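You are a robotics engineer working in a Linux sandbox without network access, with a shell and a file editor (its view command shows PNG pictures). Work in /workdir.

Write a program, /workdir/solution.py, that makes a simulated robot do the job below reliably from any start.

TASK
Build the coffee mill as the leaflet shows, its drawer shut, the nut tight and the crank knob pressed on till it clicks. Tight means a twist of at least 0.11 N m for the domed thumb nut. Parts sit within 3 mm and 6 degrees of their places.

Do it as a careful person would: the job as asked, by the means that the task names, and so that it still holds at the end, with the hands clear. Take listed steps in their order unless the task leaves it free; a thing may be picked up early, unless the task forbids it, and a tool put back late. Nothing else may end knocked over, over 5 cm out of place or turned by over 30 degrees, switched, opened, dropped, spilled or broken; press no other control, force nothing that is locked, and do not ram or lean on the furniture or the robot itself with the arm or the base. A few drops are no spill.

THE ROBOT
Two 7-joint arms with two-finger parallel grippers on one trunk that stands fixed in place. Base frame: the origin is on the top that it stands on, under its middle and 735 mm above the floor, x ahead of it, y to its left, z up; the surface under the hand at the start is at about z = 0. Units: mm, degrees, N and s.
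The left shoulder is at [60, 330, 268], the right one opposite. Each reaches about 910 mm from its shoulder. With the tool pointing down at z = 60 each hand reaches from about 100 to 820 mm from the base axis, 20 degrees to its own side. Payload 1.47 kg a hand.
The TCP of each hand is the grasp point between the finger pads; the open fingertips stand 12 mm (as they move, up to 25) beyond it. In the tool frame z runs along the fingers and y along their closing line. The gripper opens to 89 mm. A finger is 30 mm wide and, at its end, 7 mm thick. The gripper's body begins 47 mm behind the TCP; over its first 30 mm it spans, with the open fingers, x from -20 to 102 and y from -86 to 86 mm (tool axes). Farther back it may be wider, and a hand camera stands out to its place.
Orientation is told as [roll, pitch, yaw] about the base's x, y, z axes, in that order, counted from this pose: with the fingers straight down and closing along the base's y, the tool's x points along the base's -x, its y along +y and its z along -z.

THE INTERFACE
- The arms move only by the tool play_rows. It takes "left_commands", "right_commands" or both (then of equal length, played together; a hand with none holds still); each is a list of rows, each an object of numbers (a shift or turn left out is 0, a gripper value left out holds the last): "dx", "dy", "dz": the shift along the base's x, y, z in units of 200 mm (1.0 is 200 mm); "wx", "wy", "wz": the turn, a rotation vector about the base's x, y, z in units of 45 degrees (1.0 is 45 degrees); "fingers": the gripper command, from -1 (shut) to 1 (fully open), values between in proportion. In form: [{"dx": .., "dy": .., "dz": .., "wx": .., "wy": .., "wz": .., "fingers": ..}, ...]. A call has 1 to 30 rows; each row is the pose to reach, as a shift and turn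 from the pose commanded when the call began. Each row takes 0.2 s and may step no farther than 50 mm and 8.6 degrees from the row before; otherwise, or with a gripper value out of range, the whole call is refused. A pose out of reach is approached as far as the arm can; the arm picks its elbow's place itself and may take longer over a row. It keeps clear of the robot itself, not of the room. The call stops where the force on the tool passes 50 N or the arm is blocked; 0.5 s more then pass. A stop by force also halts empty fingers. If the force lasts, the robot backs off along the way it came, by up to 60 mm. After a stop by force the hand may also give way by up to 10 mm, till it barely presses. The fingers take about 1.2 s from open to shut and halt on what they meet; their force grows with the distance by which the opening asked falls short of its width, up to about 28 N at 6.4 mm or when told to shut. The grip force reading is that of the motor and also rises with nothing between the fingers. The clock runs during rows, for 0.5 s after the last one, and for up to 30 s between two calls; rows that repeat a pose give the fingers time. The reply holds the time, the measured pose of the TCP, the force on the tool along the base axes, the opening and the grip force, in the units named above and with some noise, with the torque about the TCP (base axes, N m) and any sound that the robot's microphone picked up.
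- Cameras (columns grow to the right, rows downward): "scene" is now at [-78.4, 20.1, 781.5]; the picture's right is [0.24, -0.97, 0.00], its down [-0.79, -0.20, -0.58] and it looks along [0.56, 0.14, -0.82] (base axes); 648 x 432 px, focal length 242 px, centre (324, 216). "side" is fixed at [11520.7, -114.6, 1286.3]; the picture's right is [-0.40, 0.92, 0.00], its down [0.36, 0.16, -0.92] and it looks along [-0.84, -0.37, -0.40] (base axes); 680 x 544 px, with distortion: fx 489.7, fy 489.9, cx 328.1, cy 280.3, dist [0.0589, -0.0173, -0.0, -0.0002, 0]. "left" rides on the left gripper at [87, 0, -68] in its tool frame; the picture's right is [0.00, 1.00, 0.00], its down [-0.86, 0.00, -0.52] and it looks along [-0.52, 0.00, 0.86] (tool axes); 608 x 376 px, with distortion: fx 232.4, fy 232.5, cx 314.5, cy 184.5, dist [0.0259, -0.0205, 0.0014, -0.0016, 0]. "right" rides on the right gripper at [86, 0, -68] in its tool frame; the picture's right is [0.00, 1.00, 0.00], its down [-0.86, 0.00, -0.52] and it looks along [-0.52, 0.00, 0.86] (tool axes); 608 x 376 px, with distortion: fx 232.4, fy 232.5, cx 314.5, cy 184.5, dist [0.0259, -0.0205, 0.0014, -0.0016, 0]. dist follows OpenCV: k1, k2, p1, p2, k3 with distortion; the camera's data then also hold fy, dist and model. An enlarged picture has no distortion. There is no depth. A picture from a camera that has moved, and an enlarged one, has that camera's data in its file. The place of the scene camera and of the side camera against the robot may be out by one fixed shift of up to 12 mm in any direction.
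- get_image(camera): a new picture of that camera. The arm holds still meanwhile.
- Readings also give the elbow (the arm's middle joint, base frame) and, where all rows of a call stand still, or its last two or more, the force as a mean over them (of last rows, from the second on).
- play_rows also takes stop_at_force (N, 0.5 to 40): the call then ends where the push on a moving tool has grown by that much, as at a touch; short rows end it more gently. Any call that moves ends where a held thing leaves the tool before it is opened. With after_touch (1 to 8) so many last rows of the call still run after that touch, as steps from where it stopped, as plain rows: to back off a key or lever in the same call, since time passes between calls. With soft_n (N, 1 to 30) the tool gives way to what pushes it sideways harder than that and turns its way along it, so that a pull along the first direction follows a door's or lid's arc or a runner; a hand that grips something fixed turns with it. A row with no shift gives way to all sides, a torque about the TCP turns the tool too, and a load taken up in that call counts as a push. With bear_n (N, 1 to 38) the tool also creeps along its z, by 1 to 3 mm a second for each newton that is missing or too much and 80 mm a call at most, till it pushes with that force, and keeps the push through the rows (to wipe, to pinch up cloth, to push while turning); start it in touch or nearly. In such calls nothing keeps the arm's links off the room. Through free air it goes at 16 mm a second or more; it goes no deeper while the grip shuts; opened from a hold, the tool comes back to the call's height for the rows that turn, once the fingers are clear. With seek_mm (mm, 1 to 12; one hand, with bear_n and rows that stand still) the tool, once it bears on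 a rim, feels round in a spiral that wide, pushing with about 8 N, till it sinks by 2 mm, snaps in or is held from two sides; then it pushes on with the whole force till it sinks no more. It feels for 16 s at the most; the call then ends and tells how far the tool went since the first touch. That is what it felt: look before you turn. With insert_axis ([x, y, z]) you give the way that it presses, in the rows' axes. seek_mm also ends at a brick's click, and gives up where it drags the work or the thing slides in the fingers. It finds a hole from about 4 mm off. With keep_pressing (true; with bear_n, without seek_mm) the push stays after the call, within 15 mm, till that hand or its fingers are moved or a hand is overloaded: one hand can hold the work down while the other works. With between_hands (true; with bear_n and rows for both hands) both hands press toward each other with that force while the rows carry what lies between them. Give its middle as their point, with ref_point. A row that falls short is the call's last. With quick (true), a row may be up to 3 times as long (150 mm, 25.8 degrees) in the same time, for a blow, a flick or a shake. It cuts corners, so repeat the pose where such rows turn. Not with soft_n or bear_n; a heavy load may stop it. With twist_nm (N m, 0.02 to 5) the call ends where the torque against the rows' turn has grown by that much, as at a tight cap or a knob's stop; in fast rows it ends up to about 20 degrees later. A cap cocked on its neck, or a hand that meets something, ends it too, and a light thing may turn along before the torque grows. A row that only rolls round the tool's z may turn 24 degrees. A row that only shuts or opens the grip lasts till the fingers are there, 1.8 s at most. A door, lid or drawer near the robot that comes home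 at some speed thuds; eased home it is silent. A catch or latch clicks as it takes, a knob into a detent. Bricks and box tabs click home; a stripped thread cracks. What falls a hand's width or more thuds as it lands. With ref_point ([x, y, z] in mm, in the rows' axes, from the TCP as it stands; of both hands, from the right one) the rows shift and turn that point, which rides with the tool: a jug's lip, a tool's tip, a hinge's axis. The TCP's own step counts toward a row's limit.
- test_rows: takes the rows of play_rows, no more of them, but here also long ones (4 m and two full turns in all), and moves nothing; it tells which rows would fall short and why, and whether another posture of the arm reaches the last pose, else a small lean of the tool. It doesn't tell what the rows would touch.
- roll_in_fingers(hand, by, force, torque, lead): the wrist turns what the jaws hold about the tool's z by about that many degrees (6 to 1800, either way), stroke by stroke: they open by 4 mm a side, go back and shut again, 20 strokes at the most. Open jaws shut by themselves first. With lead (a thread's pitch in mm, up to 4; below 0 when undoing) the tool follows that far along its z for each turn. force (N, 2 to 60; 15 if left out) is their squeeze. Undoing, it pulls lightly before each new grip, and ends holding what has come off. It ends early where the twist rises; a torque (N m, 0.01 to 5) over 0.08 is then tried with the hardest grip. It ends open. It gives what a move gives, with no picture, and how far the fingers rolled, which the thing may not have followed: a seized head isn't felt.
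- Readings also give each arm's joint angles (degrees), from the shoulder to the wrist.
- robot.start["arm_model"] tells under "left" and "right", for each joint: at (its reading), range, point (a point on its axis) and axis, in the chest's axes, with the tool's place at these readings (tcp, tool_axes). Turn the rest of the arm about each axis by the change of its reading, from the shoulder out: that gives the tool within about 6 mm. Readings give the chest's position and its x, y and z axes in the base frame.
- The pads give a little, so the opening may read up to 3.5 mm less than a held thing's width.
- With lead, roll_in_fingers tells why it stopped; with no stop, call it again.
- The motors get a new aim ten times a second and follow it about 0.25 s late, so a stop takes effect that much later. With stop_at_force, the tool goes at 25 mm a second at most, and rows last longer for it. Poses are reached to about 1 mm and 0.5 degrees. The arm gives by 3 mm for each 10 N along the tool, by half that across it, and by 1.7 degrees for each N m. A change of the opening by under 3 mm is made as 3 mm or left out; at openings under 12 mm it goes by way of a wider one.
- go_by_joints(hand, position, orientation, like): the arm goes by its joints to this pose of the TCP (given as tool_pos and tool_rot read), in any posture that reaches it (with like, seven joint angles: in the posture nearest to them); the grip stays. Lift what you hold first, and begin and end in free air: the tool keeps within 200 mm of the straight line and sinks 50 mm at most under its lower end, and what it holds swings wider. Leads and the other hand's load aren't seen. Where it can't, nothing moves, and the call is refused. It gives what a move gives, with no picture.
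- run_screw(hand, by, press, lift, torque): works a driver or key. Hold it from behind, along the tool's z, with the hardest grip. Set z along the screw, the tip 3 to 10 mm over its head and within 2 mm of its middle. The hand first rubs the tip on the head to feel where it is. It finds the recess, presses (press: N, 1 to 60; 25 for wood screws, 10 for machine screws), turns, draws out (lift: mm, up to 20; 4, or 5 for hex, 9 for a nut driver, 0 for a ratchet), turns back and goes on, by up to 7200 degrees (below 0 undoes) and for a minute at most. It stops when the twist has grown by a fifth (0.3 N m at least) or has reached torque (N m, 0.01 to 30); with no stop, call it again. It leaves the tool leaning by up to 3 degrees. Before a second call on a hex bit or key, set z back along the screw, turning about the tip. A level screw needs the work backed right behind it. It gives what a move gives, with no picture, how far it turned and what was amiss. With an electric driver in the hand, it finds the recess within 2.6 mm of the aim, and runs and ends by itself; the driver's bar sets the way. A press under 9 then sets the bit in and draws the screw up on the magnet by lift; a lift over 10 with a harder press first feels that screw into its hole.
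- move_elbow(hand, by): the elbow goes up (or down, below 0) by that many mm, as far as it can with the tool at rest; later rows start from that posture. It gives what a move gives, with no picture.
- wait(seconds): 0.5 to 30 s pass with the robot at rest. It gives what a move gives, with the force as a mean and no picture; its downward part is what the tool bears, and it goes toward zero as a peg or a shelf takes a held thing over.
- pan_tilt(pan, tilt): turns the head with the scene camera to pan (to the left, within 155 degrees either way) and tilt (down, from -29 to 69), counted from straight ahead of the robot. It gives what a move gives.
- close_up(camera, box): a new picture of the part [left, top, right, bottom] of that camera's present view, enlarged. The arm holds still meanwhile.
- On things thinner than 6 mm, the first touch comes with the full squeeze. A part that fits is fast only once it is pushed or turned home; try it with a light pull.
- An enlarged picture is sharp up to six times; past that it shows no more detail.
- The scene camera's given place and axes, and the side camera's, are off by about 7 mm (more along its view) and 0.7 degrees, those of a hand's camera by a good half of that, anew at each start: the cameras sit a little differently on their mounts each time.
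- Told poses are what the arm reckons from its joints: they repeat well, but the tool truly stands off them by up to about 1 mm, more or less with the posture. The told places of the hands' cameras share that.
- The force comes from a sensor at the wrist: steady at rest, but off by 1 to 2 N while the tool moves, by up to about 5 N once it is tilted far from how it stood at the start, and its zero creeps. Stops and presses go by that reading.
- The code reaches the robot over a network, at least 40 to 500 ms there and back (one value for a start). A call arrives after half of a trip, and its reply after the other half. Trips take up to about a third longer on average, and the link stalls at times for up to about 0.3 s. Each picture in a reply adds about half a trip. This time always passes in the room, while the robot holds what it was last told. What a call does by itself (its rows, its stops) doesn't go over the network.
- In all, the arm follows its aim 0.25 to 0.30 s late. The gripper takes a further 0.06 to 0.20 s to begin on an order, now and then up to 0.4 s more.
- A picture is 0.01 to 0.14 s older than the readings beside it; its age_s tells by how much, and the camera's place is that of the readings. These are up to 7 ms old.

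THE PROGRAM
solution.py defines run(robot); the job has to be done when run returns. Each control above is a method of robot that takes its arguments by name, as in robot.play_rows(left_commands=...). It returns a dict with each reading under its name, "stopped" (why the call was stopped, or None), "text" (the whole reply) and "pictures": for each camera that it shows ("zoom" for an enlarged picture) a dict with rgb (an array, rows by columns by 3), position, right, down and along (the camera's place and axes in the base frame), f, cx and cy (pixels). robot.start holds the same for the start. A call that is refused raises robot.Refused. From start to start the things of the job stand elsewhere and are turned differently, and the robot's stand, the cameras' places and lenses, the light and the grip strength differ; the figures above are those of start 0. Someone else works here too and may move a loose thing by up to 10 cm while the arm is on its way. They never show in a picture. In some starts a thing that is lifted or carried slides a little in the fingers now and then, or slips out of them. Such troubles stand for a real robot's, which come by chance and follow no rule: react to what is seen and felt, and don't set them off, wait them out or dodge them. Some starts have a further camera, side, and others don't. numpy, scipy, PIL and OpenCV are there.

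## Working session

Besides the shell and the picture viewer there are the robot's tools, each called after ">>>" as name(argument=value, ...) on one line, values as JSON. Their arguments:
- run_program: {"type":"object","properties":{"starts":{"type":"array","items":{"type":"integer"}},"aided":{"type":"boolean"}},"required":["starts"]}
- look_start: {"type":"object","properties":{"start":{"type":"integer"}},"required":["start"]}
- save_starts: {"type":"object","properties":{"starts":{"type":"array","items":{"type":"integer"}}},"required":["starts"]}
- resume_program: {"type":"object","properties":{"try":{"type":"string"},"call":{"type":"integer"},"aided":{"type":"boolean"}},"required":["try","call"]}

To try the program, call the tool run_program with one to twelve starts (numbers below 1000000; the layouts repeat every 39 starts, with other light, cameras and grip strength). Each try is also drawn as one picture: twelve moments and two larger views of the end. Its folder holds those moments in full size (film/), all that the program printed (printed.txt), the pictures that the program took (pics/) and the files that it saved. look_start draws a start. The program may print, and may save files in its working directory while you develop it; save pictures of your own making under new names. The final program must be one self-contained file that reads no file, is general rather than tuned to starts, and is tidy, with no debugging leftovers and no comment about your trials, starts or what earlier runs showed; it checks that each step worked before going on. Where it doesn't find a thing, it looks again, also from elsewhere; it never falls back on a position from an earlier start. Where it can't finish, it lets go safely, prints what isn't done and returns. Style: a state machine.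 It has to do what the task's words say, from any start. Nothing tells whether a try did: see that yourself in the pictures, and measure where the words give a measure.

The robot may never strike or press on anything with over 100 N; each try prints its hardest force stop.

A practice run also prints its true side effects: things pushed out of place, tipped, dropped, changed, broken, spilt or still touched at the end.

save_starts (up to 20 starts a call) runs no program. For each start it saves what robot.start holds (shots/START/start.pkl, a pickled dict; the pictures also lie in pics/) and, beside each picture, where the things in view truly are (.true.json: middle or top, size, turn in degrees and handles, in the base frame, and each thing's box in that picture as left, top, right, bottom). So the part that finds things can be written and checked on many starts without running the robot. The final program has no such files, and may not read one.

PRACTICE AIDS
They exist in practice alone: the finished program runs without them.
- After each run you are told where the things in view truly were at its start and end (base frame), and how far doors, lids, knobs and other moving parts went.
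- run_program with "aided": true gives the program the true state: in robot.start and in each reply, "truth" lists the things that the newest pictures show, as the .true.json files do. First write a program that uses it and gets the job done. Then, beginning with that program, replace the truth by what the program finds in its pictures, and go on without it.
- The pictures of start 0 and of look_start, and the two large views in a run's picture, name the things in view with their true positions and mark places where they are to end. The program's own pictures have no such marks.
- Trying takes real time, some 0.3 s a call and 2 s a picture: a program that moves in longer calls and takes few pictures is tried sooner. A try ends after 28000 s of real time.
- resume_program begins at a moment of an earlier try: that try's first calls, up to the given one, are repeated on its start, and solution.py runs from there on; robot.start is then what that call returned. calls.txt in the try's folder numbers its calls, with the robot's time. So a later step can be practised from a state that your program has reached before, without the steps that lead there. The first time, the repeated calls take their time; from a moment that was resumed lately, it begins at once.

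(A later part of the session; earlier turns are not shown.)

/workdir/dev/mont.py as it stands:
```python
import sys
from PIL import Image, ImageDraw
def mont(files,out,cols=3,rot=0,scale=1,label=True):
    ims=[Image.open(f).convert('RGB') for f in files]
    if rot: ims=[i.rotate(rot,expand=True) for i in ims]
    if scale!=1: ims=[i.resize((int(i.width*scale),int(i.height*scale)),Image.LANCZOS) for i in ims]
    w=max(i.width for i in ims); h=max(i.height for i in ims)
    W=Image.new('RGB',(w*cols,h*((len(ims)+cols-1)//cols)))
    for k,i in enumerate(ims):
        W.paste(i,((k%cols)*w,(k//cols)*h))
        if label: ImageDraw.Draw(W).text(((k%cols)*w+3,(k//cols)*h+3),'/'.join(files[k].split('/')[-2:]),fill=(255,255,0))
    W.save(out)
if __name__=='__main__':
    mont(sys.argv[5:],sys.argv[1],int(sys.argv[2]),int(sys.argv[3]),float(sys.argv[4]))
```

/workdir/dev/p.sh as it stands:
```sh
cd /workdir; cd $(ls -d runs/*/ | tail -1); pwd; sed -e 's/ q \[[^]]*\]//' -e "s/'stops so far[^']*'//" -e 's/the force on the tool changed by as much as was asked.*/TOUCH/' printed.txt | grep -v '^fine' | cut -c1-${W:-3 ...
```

```bash
cd /workdir; sh dev/p.sh | grep -v -e '^like' -e '^up' ; cd $(ls -d runs/*/ | tail -1); python3 /workdir/dev/mont.py /tmp/a.png 4 180 0.8 $(ls -tr *.pkl | sed s/pkl/png/)
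```

```text
/workdir/runs/010_start0
 t 3.2 right [400.4, -329.3, 380.5] [0.0, 0.0, 0.0] F [0.0, 0.1, 0.0] M [-0.02, 0.01, 0.0] gap 88.9 gf 0.1 stop None []
--- drawer
joints t 7.4 left [565.0, 354.4, 299.8] [0.2, 0.0, 180.0] F [0.2, 0.2, -0.1] M [-0.02, 0.03, 0.0] gap 88.9 gf 0.0 stop None []
 t 10.0 left [564.4, 353.0, 90.5] [-0.4, 0.1, 179.9] F [0.1, -0.1, 0.1] M [0.01, 0.01, -0.01] gap 80.0 gf 0.1 stop None []
 t 12.4 left [564.5, 354.1, 55.8] [0.1, 0.1, 180.0] F [0.3, 0.0, 0.1] M [-0.01, 0.05, -0.01] gap 80.0 gf 0.1 stop None []
grip t 16.8 left [565.0, 353.3, 55.5] [0.0, 0.2, 180.0] F [-0.3, -0.1, 0.2] M [-0.03, 0.05, -0.03] gap 59.3 gf 26.6 stop None []
lifted t 18.8 left [564.7, 353.8, 101.0] [0.0, 0.2, 180.0] F [0.2, -0.1, -0.6] M [0.02, 0.03, -0.01] gap 59.3 gf 27.8 stop None []
 t 22.1 left [554.7, 333.4, 100.5] [-0.2, -0.2, 90.0] F [0.2, 0.0, -0.6] M [0.01, 0.03, -0.01] gap 59.3 gf 27.2 stop None []
 t 23.4 left [556.0, 292.2, 66.9] [-0.1, -0.1, 90.1] F [0.0, -0.3, -0.7] M [0.03, -0.02, 0.0] gap 59.3 gf 27.8 stop None []
insert t 29.1 left [556.1, 278.0, 67.1] [0.5, 0.0, 90.1] F [-0.1, 0.1, -0.8] M [-0.01, -0.02, 0.0] gap 58.9 gf 27.9 stop stopped in row 7 (left hand): TOUCH
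stopped: stopped in row 7 (left hand): TOUCHls: cannot access '*.pkl': No such file or directory
Traceback (most recent call last):
  File "/workdir/dev/mont.py", line 14, in <module>
    mont(sys.argv[5:],sys.argv[1],int(sys.argv[2]),int(sys.argv[3]),float(sys.argv[4]))
    ~~~~^^^^^^^^^^^^^^^^^^^^^^^^^^^^^^^^^^^^^^^^^^^^^^^^^^^^^^^^^^^^^^^^^^^^^^^^^^^^^^^
  File "/workdir/dev/mont.py", line 7, in mont
    w=max(i.width for i in ims); h=max(i.height for i in ims)
ValueError: max() iterable argument is empty
```

View /tmp/a.png

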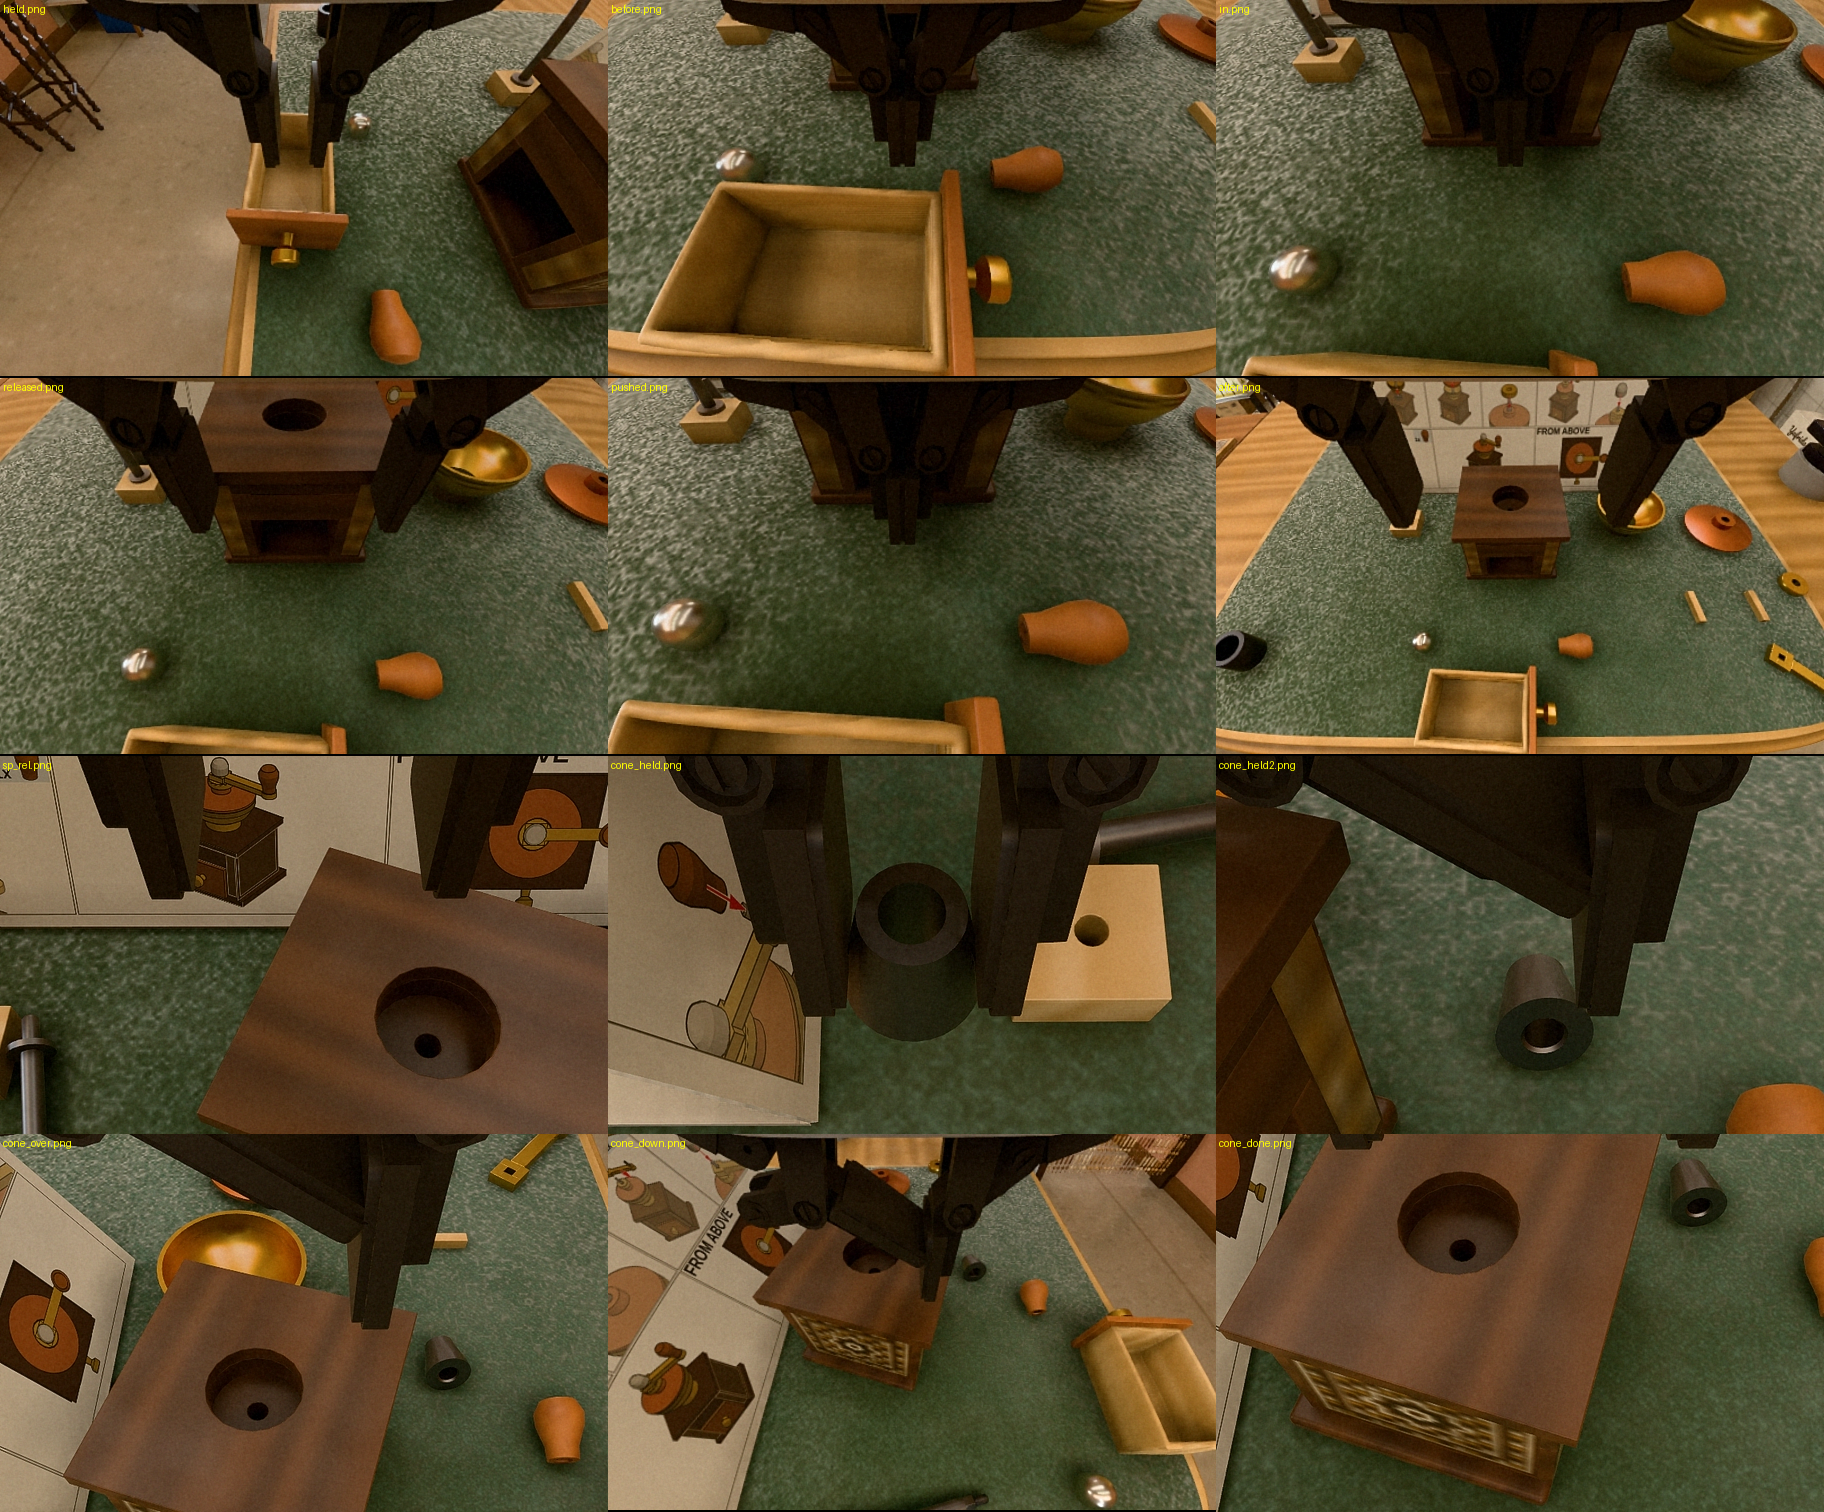

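```bash
cd /workdir; ls; ls dev runs; cat dev/lib.py; cat solution.py
```

```text
dev
pics
runs
shots
solution.py
start0
tools_truth.py
dev:
__pycache__
lib.py
meas1.py
meas2.py
meas3.py
mont.py
p.sh
par.pkl
par2.pkl
vis0.py

runs:
003_start3
004_start0
005_start0
006_start0
007_start0
008_start0
009_start0
010_start0
import numpy as np, os, sys, time, pickle
from scipy.spatial.transform import Rotation as Rot
R0=np.diag([-1.,1,-1])
def rpy(r): return Rot.from_euler('xyz',r,degrees=True).as_matrix()@R0
def to_rpy(R): return Rot.from_matrix(R@R0).as_euler('xyz',degrees=True)
def rv(v): return Rot.from_rotvec(v,degrees=True).as_matrix()
def down(yaw,tilt=0):
    # tilt>0: fingers point toward the camera's looking direction (forward)
    return rv([0,0,yaw])@rv([0,-tilt,0])@R0
class Kin:
    def __init__(s,m,chest):
        s.at=np.array(m['at']); s.rng=np.array(m['range']); s.pt=np.array(m['point'])+chest
        s.ax=np.array(m['axis']); s.ax/=np.linalg.norm(s.ax,axis=1)[:,None]
        s.tcp=np.array(m['tcp'])+chest; s.R=np.array(m['tool_axes']).T
        u,_,v=np.linalg.svd(s.R); s.R=u@v
    def fk(s,q):
        R=np.eye(3); t=np.zeros(3); P=[];A=[]
        for i in range(7):
            P.append(R@s.pt[i]+t); A.append(R@s.ax[i])
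            a=s.ax[i]; th=np.radians(q[i]-s.at[i]); K=np.array([[0,-a[2],a[1]],[a[2],0,-a[0]],[-a[1],a[0],0]])
            Ri=np.eye(3)+np.sin(th)*K+(1-np.cos(th))*K@K
            t=R@(s.pt[i]-Ri@s.pt[i])+t; R=R@Ri
        return R@s.tcp+t,R@s.R,np.array(P),np.array(A)
    def ik(s,p,Rt,q0,fix3=True,it=60):
        q=np.array(q0,float)
        for _ in range(it):
            x,R,P,A=s.fk(q)
            e=np.r_[p-x,200*Rot.from_matrix(Rt@R.T).as_rotvec()]
            if np.abs(e).max()<0.05: return q,True
            J=np.vstack([np.cross(A,x-P).T,200*A.T])
            if fix3: J[:,2]=0
            dq=np.degrees(J.T@np.linalg.solve(J@J.T+25*np.eye(6),e))
            dq*=min(1,20/np.abs(dq).max()); q+=dq
            q[:6]=np.clip(q[:6],s.rng[:6,0],s.rng[:6,1]); q[6]=(q[6]+180)%360-180
        return q,False
class Dev:
    def __init__(s,robot):
        s.robot=robot; s.r=robot.start
        s.kin={h:Kin(robot.start['arm_model'][h],np.array(robot.start['chest position'])) for h in('left','right')} if 'arm_model' in robot.start else None
        if s.kin is None:
            d=pickle.load(open('/workdir/shots/0/start.pkl','rb'))
            s.kin={h:Kin(d['arm_model'][h],np.array(d['chest position'])) for h in('left','right')}
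        s.T={}; s.upd(s.r); s.n=0
    def upd(s,r):
        for t in r.get('truth',[]) or []: s.T[t['name']]=t
        if 'left_tool_pos' in r: s.r=r
        return r
    def pose(s,h): return np.array(s.r[h+'_tool_pos']),rpy(s.r[h+'_tool_rot'])
    def brief(s,h,tag=''):
        r=s.r
        extra=[l for l in r['text'].split('\n') if not l.startswith(('time','left_','right_','chest','head')) and 'joints allow' not in l]
        print(tag,'t',r['time'],h,r[h+'_tool_pos'],r[h+'_tool_rot'],'F',r[h+'_force'],'M',r[h+'_moment'],'gap',r[h+'_finger_gap'],'gf',r[h+'_grasp_force'],'q',r[h+'_joint angles'],'stop',r['stopped'],extra)
    def rows(s,h,rows,tag='',**kw):
        r=s.upd(s.robot.play_rows(**{h+'_commands':rows},**kw)); s.brief(h,tag); return r
    def move(s,h,p,R=None,step=40,rstep=8,fingers=None,hold=0,tag='',**kw):
        p0,Ra=s.pose(h)
        if R is None: R=Ra
        w=Rot.from_matrix(R@Ra.T).as_rotvec(degrees=True); d=np.array(p)-p0
        n=min(30-hold,int(max(np.linalg.norm(d)/step,np.linalg.norm(w)/rstep))+1)
        rows=[dict(zip(['dx','dy','dz','wx','wy','wz'],[float(v) for v in np.r_[d/200,w/45]*min(1,(i+1)/n)])) for i in range(n+hold)]
        if fingers is not None:
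            for r in rows: r['fingers']=fingers
        return s.rows(h,rows,tag,**kw)
    def grip(s,h,gap,n=1,tag='grip'):
        return s.rows(h,[{'fingers':float(np.clip(gap/89*2-1,-1,1))}]*n,tag)
    def like(s,h,p,R):
        k=s.kin[h]; sh=k.pt[0]; az=np.degrees(np.arctan2(p[1]-sh[1],p[0]-sh[0]))
        q,ok=k.ik(np.array(p,float),R,[az*k.ax[0][2],0,0,80,0,80,0])
        return q,ok
    def joints(s,h,p,R,tag='joints'):
        q,ok=s.like(h,p,R); print('like',q.round(),ok)
        r=s.upd(s.robot.go_by_joints(hand=h,position=[float(v) for v in p],orientation=[float(v) for v in to_rpy(R)],like=[float(v) for v in q])); s.brief(h,tag); return r
    def pic(s,cam,box=None,name=None):
        r=s.robot.get_image(camera=cam) if box is None else s.robot.close_up(camera=cam,box=[int(v) for v in box])
        s.upd(r); P=r['pictures'][cam if box is None else 'zoom']
        if name:
            from PIL import Image
            Image.fromarray(P['rgb']).save(name+'.png'); pickle.dump((P,r.get('truth'),{k:v for k,v in s.r.items() if k!='pictures'}),open(name+'.pkl','wb'))
        return P
    def campose(s,h):
        p,R=s.pose(h); c=p+R@np.array([86.7,0,-68.])
        return c,R@np.array([[0,1,0],[-.8565,0,-.5162],[-.5162,0,.8565]]).T
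    def zoom_at(s,h,pt,size,name=None):
        c,A=s.campose(h); v=A.T@(np.array(pt)-c); u=232.4*v[:2]/v[2]+[314.5,184.5]; hw=max(232.4*size/2/v[2],31); 
        return s.pic(h,[max(0,u[0]-hw*1.6),max(0,u[1]-hw),min(608,u[0]+hw*1.6),min(376,u[1]+hw)],name)
    def look(s,h,pt,dist,yaw,tilt=0,off=0):
        # camera at dist from pt; pt at 'off' degrees above the optical axis (toward the picture's top)
        R=down(yaw,tilt); a=np.radians(31.1-off); d=R@np.array([-np.sin(a),0,np.cos(a)])
        return np.array(pt)-d*dist-R@np.array([86.7,0,-68.]),R
def tip(g): return 12+np.sqrt(55**2-(g/2-9)**2)-42.04
def fine(D,h,p,R=None,n=3,tag='fine'):
    for i in range(n):
        p0,Ra=D.pose(h)
        if np.linalg.norm(p0-p)<0.2: break
        D.move(h,p,R,tag=tag)
def turn_to(D,h,p,yaw,tilt=0,az=0):
    y0=(to_rpy(D.pose(h)[1])[2]-az)%360; y1=(yaw-az)%360; p0=D.pose(h)[0]
    if abs(y1-y0)>150: D.move(h,(p0+p)/2,down(az+(y0+y1)/2))
    D.move(h,p,down(yaw,tilt))
def show(D,*names):
    for n in names:
        for k,t in D.T.items():
            if n in k: print('   TRUE',k,t['centre'],'yaw',t['yaw'],'tilt',t['tilt'],t['foot_top_z'])
Z=8.7
def over(D,h,p,R,z,fingers=None):
    p0=D.pose(h)[0]
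    if p0[2]<z-1: D.move(h,[p0[0],p0[1],z],tag='up',fingers=fingers)
    D.joints(h,[p[0],p[1],z],R)
def must(r):
    if r['stopped']: raise SystemExit('stopped: '+r['stopped'])
def pick(D,h,g,R,op,z=260,name=None,lift=30):
    g=np.array(g,float); over(D,h,g,R,z); must(D.move(h,g+[0,0,35],R,fingers=op/44.5-1,hold=2)); must(D.move(h,g,R,stop_at_force=5,step=5)); fine(D,h,g,R,2); D.grip(h,0)
    must(D.move(h,g+[0,0,lift],R,hold=3,tag='lifted'))
    if name: D.zoom_at(h,D.pose(h)[0]+R[:,2]*25,name[1],name[0])
import sys; sys.path.insert(0,'/workdir/dev')
from lib import *
def run(robot):
    D=Dev(robot); h='left'
    D.move('right',[400,-330,380])
    print('--- drawer')
    g=np.array([544.7+20,353.8,Z+26+tip(59)])
    pick(D,h,g,down(180),80,300,lift=45)
    face=152.1+52
    p=np.array([555.5,face+74+15,g[2]+11.3])
    D.move(h,[p[0],p[1]+40,g[2]+45],down(90)); D.move(h,p,down(90)); fine(D,h,p,down(90))
    must(D.move(h,p+[0,-64,0],stop_at_force=5,step=4,tag='insert')); D.pic(h,name='in')
    D.grip(h,80); p=D.pose(h)[0]; D.move(h,p+[0,0,50]); D.pic('scene'); show(D,'drawer')
    over(D,h,[555.5,face+47+26+15+20],down(270),150); D.grip(h,0)
    D.move(h,[555.5,face+47+26+15+20,Z+22+24],stop_at_force=5);  D.pic(h,name='released');
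    D.move(h,[555.5,face+26+15-8,Z+22+24],stop_at_force=6,step=3,tag='push'); D.pic(h,name='pushed'); show(D,'drawer','case')
    D.move(h,[555.5,face+70,Z+46]); D.move(h,[555.5,face+70,220],fingers=1); D.pic(h,name='after')
    show(D,'drawer','case')
    print('--- cone nearer')
    R=down(180,-18); g=np.array([745.8,60.8,Z+13+4.6])-R[:,2]*(tip(20)-3)
    pick(D,h,g,R,40,260,('cone_held',70)); show(D,'cone')
    d=np.array([420-745.8,260-60.8,0]); D.move(h,g+[0,0,160],R); must(D.move(h,g+d+[0,0,160],R)); must(D.move(h,g+d+[0,0,10],R)); D.move(h,g+d-[0,0,3],R,stop_at_force=3,step=2); D.grip(h,45); D.move(h,g+d+[0,0,60],R); D.pic(h); show(D,'cone')
    print('--- ring burr nearer')
    R=down(180,-40); g=np.array([863.4,301.3,Z+17])-R[:,2]*(tip(40)-12)
    pick(D,h,g,R,65,260,('rb_held',70),lift=60); show(D,'ring burr')
    d=np.array([620-863.4,345-301.3,0]); must(D.move(h,g+d+[0,0,60],R)); must(D.move(h,g+d+[0,0,10],R)); D.move(h,g+d-[0,0,3],R,stop_at_force=3,step=2); D.grip(h,65); D.move(h,g+d+[0,0,60],R); D.pic(h); show(D,'ring burr')
    print('--- spindle')
    g=np.array([715.6,106.8,Z+127-40+tip(10)])
    pick(D,h,g,down(270),35,220,lift=110)
    p=np.array([555.5,152.1,g[2]+110]); must(D.move(h,p)); p[2]=g[2]+80+3; D.move(h,p); fine(D,h,p,down(270))
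    D.move(h,p-[0,0,30],stop_at_force=5,step=2,tag='insert')
    D.grip(h,40); D.move(h,D.pose(h)[0]+[0,0,60]); D.zoom_at(h,[555.5,152.1,170],90,name='sp_rel')
    show(D,'spindle')
    print('--- cone')
    R=down(180); g=np.array([420,260,Z+13+tip(20)]); pick(D,h,g,R,45,260,('cone_held2',70)); show(D,'cone')
    p=np.array([555.5,152.1,196+4+13+tip(20)]); D.move(h,[g[0],g[1],p[2]+15],R); D.move(h,p+[0,0,15],R); D.zoom_at(h,p-[0,0,30],90,'cone_over'); D.move(h,p,R); fine(D,h,p,R)
    D.move(h,p-[0,0,84],R,stop_at_force=4,step=3,tag='down'); D.pic(h,name='cone_down'); show(D,'cone','spindle'); D.grip(h,45); D.move(h,p+[0,0,10],R); D.zoom_at(h,[555.5,152.1,120],110,'cone_done'); show(D,'cone','spindle')
    print('--- ring burr')
    R=down(180); g=np.array([620,345,Z+21+tip(40)]); pick(D,h,g,R,65,260,('rb_held2',70)); show(D,'ring burr')
    p=np.array([555.5,152.1,196+4+21+tip(40)]); D.move(h,[g[0],g[1],p[2]+15],R); D.move(h,p+[0,0,15],R); D.move(h,p-[0,0,70],R); fine(D,h,p-[0,0,70],R)
    D.move(h,p-[0,0,100],R,stop_at_force=4,step=3,tag='down'); D.pic(h,name='rb_down'); show(D,'ring burr','spindle'); D.grip(h,60); D.move(h,p+[0,0,10],R); D.zoom_at(h,[555.5,152.1,120],110,'rb_done'); show(D,'ring burr','cone','spindle')
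```

```bash
cd /workdir; cat dev/vis0.py; cat dev/mont.py; cat dev/p.sh; cat tools_truth.py
```

```text
import numpy as np, cv2, pickle
from scipy.spatial.transform import Rotation as Rot
from scipy import ndimage as ndi
def rv(v): return Rot.from_rotvec(v,degrees=True).as_matrix()
def box(x0,x1,y0,y1,z0,z1):
    V=np.array([[x,y,z] for z in(z0,z1) for y in(y0,y1) for x in(x0,x1)],float)
    return V,np.array([[0,2,3,1],[4,5,7,6],[0,1,5,4],[2,6,7,3],[0,4,6,2],[1,3,7,5]])
def lathe(prof,n=32,at=(0,0)):
    a=np.arange(n)*2*np.pi/n
    V=np.array([[at[0]+max(r,1e-3)*np.cos(t),at[1]+max(r,1e-3)*np.sin(t),z] for r,z in prof for t in a])
    m=len(prof); closed=prof[0][0]>0
    return V,np.array([[i*n+j,i*n+(j+1)%n,(i+1)%m*n+(j+1)%n,(i+1)%m*n+j] for i in range(m if closed else m-1) for j in range(n)])
def join(ps):
    o=np.cumsum([0]+[len(p[0]) for p in ps])
    return np.vstack([p[0] for p in ps]),np.vstack([p[1]+k for p,k in zip(ps,o)])
class Mesh:
    def __init__(s,ps,step=2.5):
        s.V,s.Q=join(ps); V,Q=s.V,s.Q
        N=np.cross(V[Q[:,2]]-V[Q[:,0]],V[Q[:,3]]-V[Q[:,1]]); s.N=N/np.linalg.norm(N,axis=1)[:,None]
        E={}
        for f,q in enumerate(Q):
            for a,b in zip(q,np.roll(q,-1)): E.setdefault((min(a,b),max(a,b)),[]).append(f)
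        S=[]
        for (a,b),fs in E.items():
            L=np.linalg.norm(V[a]-V[b])
            if len(fs)==2 and L>0.05:
                n=int(np.ceil(L/step))
                S+=[(a,b,fs[0],fs[1],(i+.5)/n) for i in range(n)]
        S=np.array(S); s.a,s.b,s.f,s.g=S[:,:4].astype(int).T; s.t=S[:,4:]
        s.P=s.pts(V); T=V[s.b]-V[s.a]; s.T=T/np.linalg.norm(T,axis=1)[:,None]
        s.crease=(s.N[s.f]*s.N[s.g]).sum(1)<0.8
        s.tri=V[np.vstack([Q[:,[0,1,2]],Q[:,[0,2,3]]])]
    def pts(s,V): return V[s.a]*(1-s.t)+V[s.b]*s.t
    def blocked(s,eye,P,slack=0.4):
        A=s.tri-eye; D=P-eye
        det=np.einsum('ij,ij->i',A[:,0],np.cross(A[:,1],A[:,2])); A=A[det<-1e-6]; det=det[det<-1e-6]
        w=[np.cross(A[:,(k+1)%3],A[:,(k+2)%3])/det[:,None]@D.T for k in range(3)]
        return ((w[0]>=0)&(w[1]>=0)&(w[2]>=0)&(w[0]+w[1]+w[2]>1+slack/np.linalg.norm(D,axis=1))).any(0)
    def contour(s,eye):
        d=eye-s.P; f=(d*s.N[s.f]).sum(1)>0; g=(d*s.N[s.g]).sum(1)>0
        i=np.flatnonzero((f!=g)|(s.crease&f&g))
        return i[~s.blocked(eye,s.P[i])]
class Pic:
    def __init__(s,P):
        s.rgb=P['rgb']; s.c0=np.array(P['position']); A=np.array([P['right'],P['down'],P['along']]).T; u,_,v=np.linalg.svd(A); s.A0=u@v
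        s.f=P['f']; s.cc=np.array([P['cx'],P['cy']]); s.img=cv2.GaussianBlur(np.sqrt(s.rgb.astype(np.float32)+4),(0,0),0.8)
    def cam(s,d): return s.c0+s.A0@d[:3],s.A0@rv(d[3:6])
    def proj(s,X,d):
        c,A=s.cam(d); v=(X-c)@A
        return s.f*v[...,:2]/v[...,2:]+s.cc-0.5
def load(f): return Pic(pickle.load(open(f+'.pkl','rb'))[0])
def profile(pic,uv,n,rng,along=2):
    t=np.arange(-rng-1,rng+2,dtype=np.float32); tg=np.c_[-n[:,1],n[:,0]]
    acc=0
    for k in range(-along,along+1):
        q=(uv+tg*k*1.5)[:,None,:]+n[:,None,:]*t[None,:,None]
        acc=acc+cv2.remap(pic.img,q[...,0].astype(np.float32),q[...,1].astype(np.float32),cv2.INTER_LINEAR,borderMode=cv2.BORDER_REPLICATE)
    acc=acc/(2*along+1)
    return np.linalg.norm(acc[:,2:]-acc[:,:-2],axis=2)
def draw(pic,items,d,scale=2,rot=True):
    im=cv2.resize(pic.rgb,None,fx=scale,fy=scale,interpolation=cv2.INTER_CUBIC)
    im=(255*(im/255.)**0.7).astype(np.uint8)
    c,_=pic.cam(d)
    for m,R,t in items:
        i=m.contour(R.T@(c-t)); uv=pic.proj(m.P[i]@R.T+t,d)
        for u in uv: cv2.circle(im,tuple(np.round(((u+.5)*scale-.5)*16).astype(int).tolist()),16,(0,255,255),-1,cv2.LINE_AA,4)
    return im[::-1,::-1].copy() if rot else im
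def save(ims,f,cols=2):
    h=max(i.shape[0] for i in ims); w=max(i.shape[1] for i in ims); W=np.zeros((h*((len(ims)+cols-1)//cols),w*cols,3),np.uint8)
    for k,i in enumerate(ims): W[k//cols*h:k//cols*h+i.shape[0],k%cols*w:k%cols*w+i.shape[1]]=i
    cv2.imwrite(f,W[...,::-1])
def bundle(par,free,objs,rngs=(14,10,6,4,3,3),verbose=True,prior=None):
    """objs: list of (builder(par)->pieces, pose(par)->(R,t), pics). par['cam0..5']"""
    par=dict(par); cam=lambda p:np.array([p[f'cam{i}'] for i in range(6)])
    p0=dict(par)
    for rng in rngs:
        Js=[];es=[];ws=[]
        for build,pose,pics in objs:
            m=Mesh(build(par),1.5); R,t=pose(par)
            alts=[]
            for k in free:
                q=dict(par); q[k]+=0.01; Rq,tq=pose(q); alts.append((m.pts(join(build(q))[0])@Rq.T+tq,cam(q)))
            for pic in pics:
                c,_=pic.cam(cam(par)); i=m.contour(R.T@(c-t)); X=m.P[i]@R.T+t
                uv=pic.proj(X,cam(par)); tg=pic.proj(X+0.1*m.T[i]@R.T,cam(par))-uv; tg/=np.linalg.norm(tg,axis=1)[:,None]+1e-9; n=np.c_[tg[:,1],-tg[:,0]]
                ok=(uv>8).all(1)&(uv<np.array(pic.rgb.shape[1::-1])-8).all(1)
                i,uv,n=i[ok],uv[ok],n[ok]
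                if not len(i): continue
                g=profile(pic,uv,n,rng); tt=np.arange(-rng,rng+1)
                pk=np.zeros_like(g); pk[:,1:-1]=np.where((g[:,1:-1]>=g[:,2:])&(g[:,1:-1]>g[:,:-2]),g[:,1:-1],0)
                j=(np.minimum(pk,2.5)*np.exp(-.5*(tt/(rng*.7))**2)).argmax(1).clip(1,2*rng-1); r=np.arange(len(j))
                a,b,cc=g[r,j-1],g[r,j],g[r,j+1]; e=tt[j]+np.clip(.5*(a-cc)/(a-2*b+cc-1e-9),-1,1)
                w=np.clip((pk[r,j]-.3)/1.2,0,1)
                J=np.array([((pic.proj(Xq[i],dq)-uv)*n).sum(1)/0.01 for Xq,dq in alts]).T
                Js.append(J);es.append(e);ws.append(w/np.sqrt(max(1,len(i)/150)))
        J=np.vstack(Js);e=np.concatenate(es);w=np.concatenate(ws); x=np.zeros(len(free))
        pr=np.array([(prior or {}).get(k,0.3) for k in free]); off=np.array([par[k]-p0[k] for k in free])
        for it in range(8):
            ww=w/(1+((e-J@x)/(rng/4))**2)
            H=J.T@(J*ww[:,None])+np.diag(pr); x=np.linalg.solve(H,J.T@(ww*e)-pr*off)
        for k,v in zip(free,x): par[k]+=v
    if verbose:
        sd=np.sqrt(np.diag(np.linalg.inv(H)))
        print('res',np.median(np.abs(e-J@x)[w>.5]).round(2),', '.join(f'{k}={par[k]:.2f}({s:.2f})' for k,s in zip(free,sd)))
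    return par
import sys
from PIL import Image, ImageDraw
def mont(files,out,cols=3,rot=0,scale=1,label=True):
    ims=[Image.open(f).convert('RGB') for f in files]
    if rot: ims=[i.rotate(rot,expand=True) for i in ims]
    if scale!=1: ims=[i.resize((int(i.width*scale),int(i.height*scale)),Image.LANCZOS) for i in ims]
    w=max(i.width for i in ims); h=max(i.height for i in ims)
    W=Image.new('RGB',(w*cols,h*((len(ims)+cols-1)//cols)))
    for k,i in enumerate(ims):
        W.paste(i,((k%cols)*w,(k//cols)*h))
        if label: ImageDraw.Draw(W).text(((k%cols)*w+3,(k//cols)*h+3),'/'.join(files[k].split('/')[-2:]),fill=(255,255,0))
    W.save(out)
if __name__=='__main__':
    mont(sys.argv[5:],sys.argv[1],int(sys.argv[2]),int(sys.argv[3]),float(sys.argv[4]))
cd /workdir; cd $(ls -d runs/*/ | tail -1); pwd; sed -e 's/ q \[[^]]*\]//' -e "s/'stops so far[^']*'//" -e 's/the force on the tool changed by as much as was asked.*/TOUCH/' printed.txt | grep -v '^fine' | cut -c1-${W:-330}
import json,glob,pickle
def truth(s):
    T={}
    for f in sorted(glob.glob(f'/workdir/shots/{s}/pics/*.true.json')):
        for t in json.load(open(f))['things']:
            T.setdefault(t['name'],t)
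    return T
```

View /workdir/start0/pics/000_scene.png

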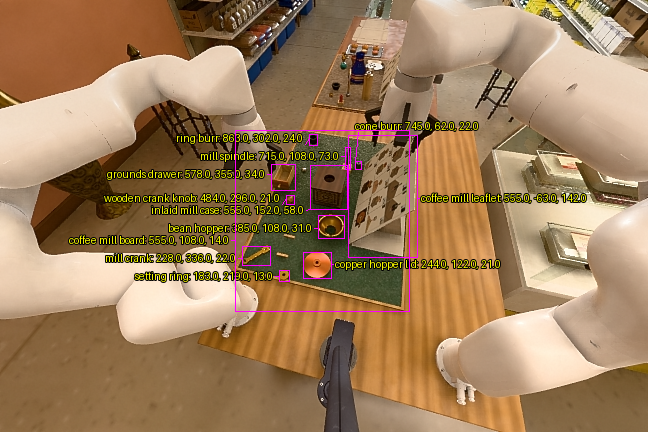

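```bash
cd /workdir; ls runs/005_start0 runs/006_start0 runs/007_start0 runs/010_start0 | head -150; cat runs/010_start0/calls.txt | head -30
```

```text
runs/005_start0:
all.pkl
all.png
calls.txt
film
film.png
full.pkl
full.png
pics
printed.txt
solution.py
z00.pkl
z00.png
z01.pkl
z01.png
z02.pkl
z02.png
z10.pkl
z10.png
z11.pkl
z11.png
z12.pkl
z12.png
z20.pkl
z20.png
z21.pkl
z21.png
z22.pkl
z22.png

runs/006_start0:
calls.txt
casefront2_0.pkl
casefront2_0.png
casefront_0.pkl
casefront_0.png
casefront_drawer.pkl
casefront_drawer.png
caseside_0.pkl
caseside_0.png
casetop_0.pkl
casetop_0.png
casetop_1.pkl
casetop_1.png
cone_0.pkl
cone_0.png
crank2_0.pkl
crank2_0.png
crank_0.pkl
crank_0.png
drawer2_0.pkl
drawer2_0.png
drawer_0.pkl
drawer_0.png
film
film.png
hopper2_0.pkl
hopper2_0.png
hopper_0.pkl
hopper_0.png
knob2_0.pkl
knob2_0.png
knob_0.pkl
knob_0.png
lid2_0.pkl
lid2_0.png
lid2_1.pkl
lid2_1.png
lid_0.pkl
lid_0.png
lid_ring.pkl
lid_ring.png
nut2_0.pkl
nut2_0.png
nut_0.pkl
nut_0.png
pics
printed.txt
rburr2_0.pkl
rburr2_0.png
rburr_0.pkl
rburr_0.png
ring_0.pkl
ring_0.png
solution.py
spindle2_0.pkl
spindle2_0.png
spindle2_bot.pkl
spindle2_bot.png
spindle2_cone.pkl
spindle2_cone.png
spindle_0.pkl
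spindle_0.png
spindle_bot.pkl
spindle_bot.png
spindle_cone.pkl
spindle_cone.png
spindle_top.pkl
spindle_top.png

runs/007_start0:
calls.txt
film
film.png
full.pkl
full.png
own0.pkl
own0.png
own10.pkl
own10.png
own26.pkl
own26.png
own40.pkl
own40.png
own60.pkl
own60.png
own89.pkl
own89.png
pics
printed.txt
solution.py
y180_g26.pkl
y180_g26.png
y180_g26_w.pkl
y180_g26_w.png
y180_g89.pkl
y180_g89.png
y180_g89_w.pkl
y180_g89_w.png
y270_g0.pkl
y270_g0.png
y270_g0_w.pkl
y270_g0_w.png
y270_g10.pkl
y270_g10.png
y270_g10_w.pkl
y270_g10_w.png
y270_g26.pkl
y270_g26.png
y270_g26_w.pkl
y270_g26_w.png
y270_g40.pkl
y270_g40.png
y270_g40_w.pkl
y270_g40_w.png
y270_g60.pkl
y270_g60.png
y270_g60_w.pkl
y270_g60_w.png
y270_g89.pkl
1 3.2 s play_rows
2 7.4 s go_by_joints
3 10.0 s play_rows
4 12.4 s play_rows
5 13.5 s play_rows
6 14.6 s play_rows
7 16.8 s play_rows
8 18.8 s play_rows
9 22.1 s play_rows
10 23.4 s play_rows
11 24.6 s play_rows
12 25.7 s play_rows
13 26.9 s play_rows
14 29.1 s play_rows
```

```bash
cd /workdir; python dev/mont.py /tmp/a.png 4 180 0.75 $(for n in casefront_0 casetop_0 cone_0 crank_0 crank2_0 drawer_0 hopper_0 hopper2_0 knob_0 knob2_0 lid_0 nut_0 rburr_0 ring_0 spindle_0 spindle_top; do echo runs/006_start0/$n.png; done)
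```

```text
(no output)
```

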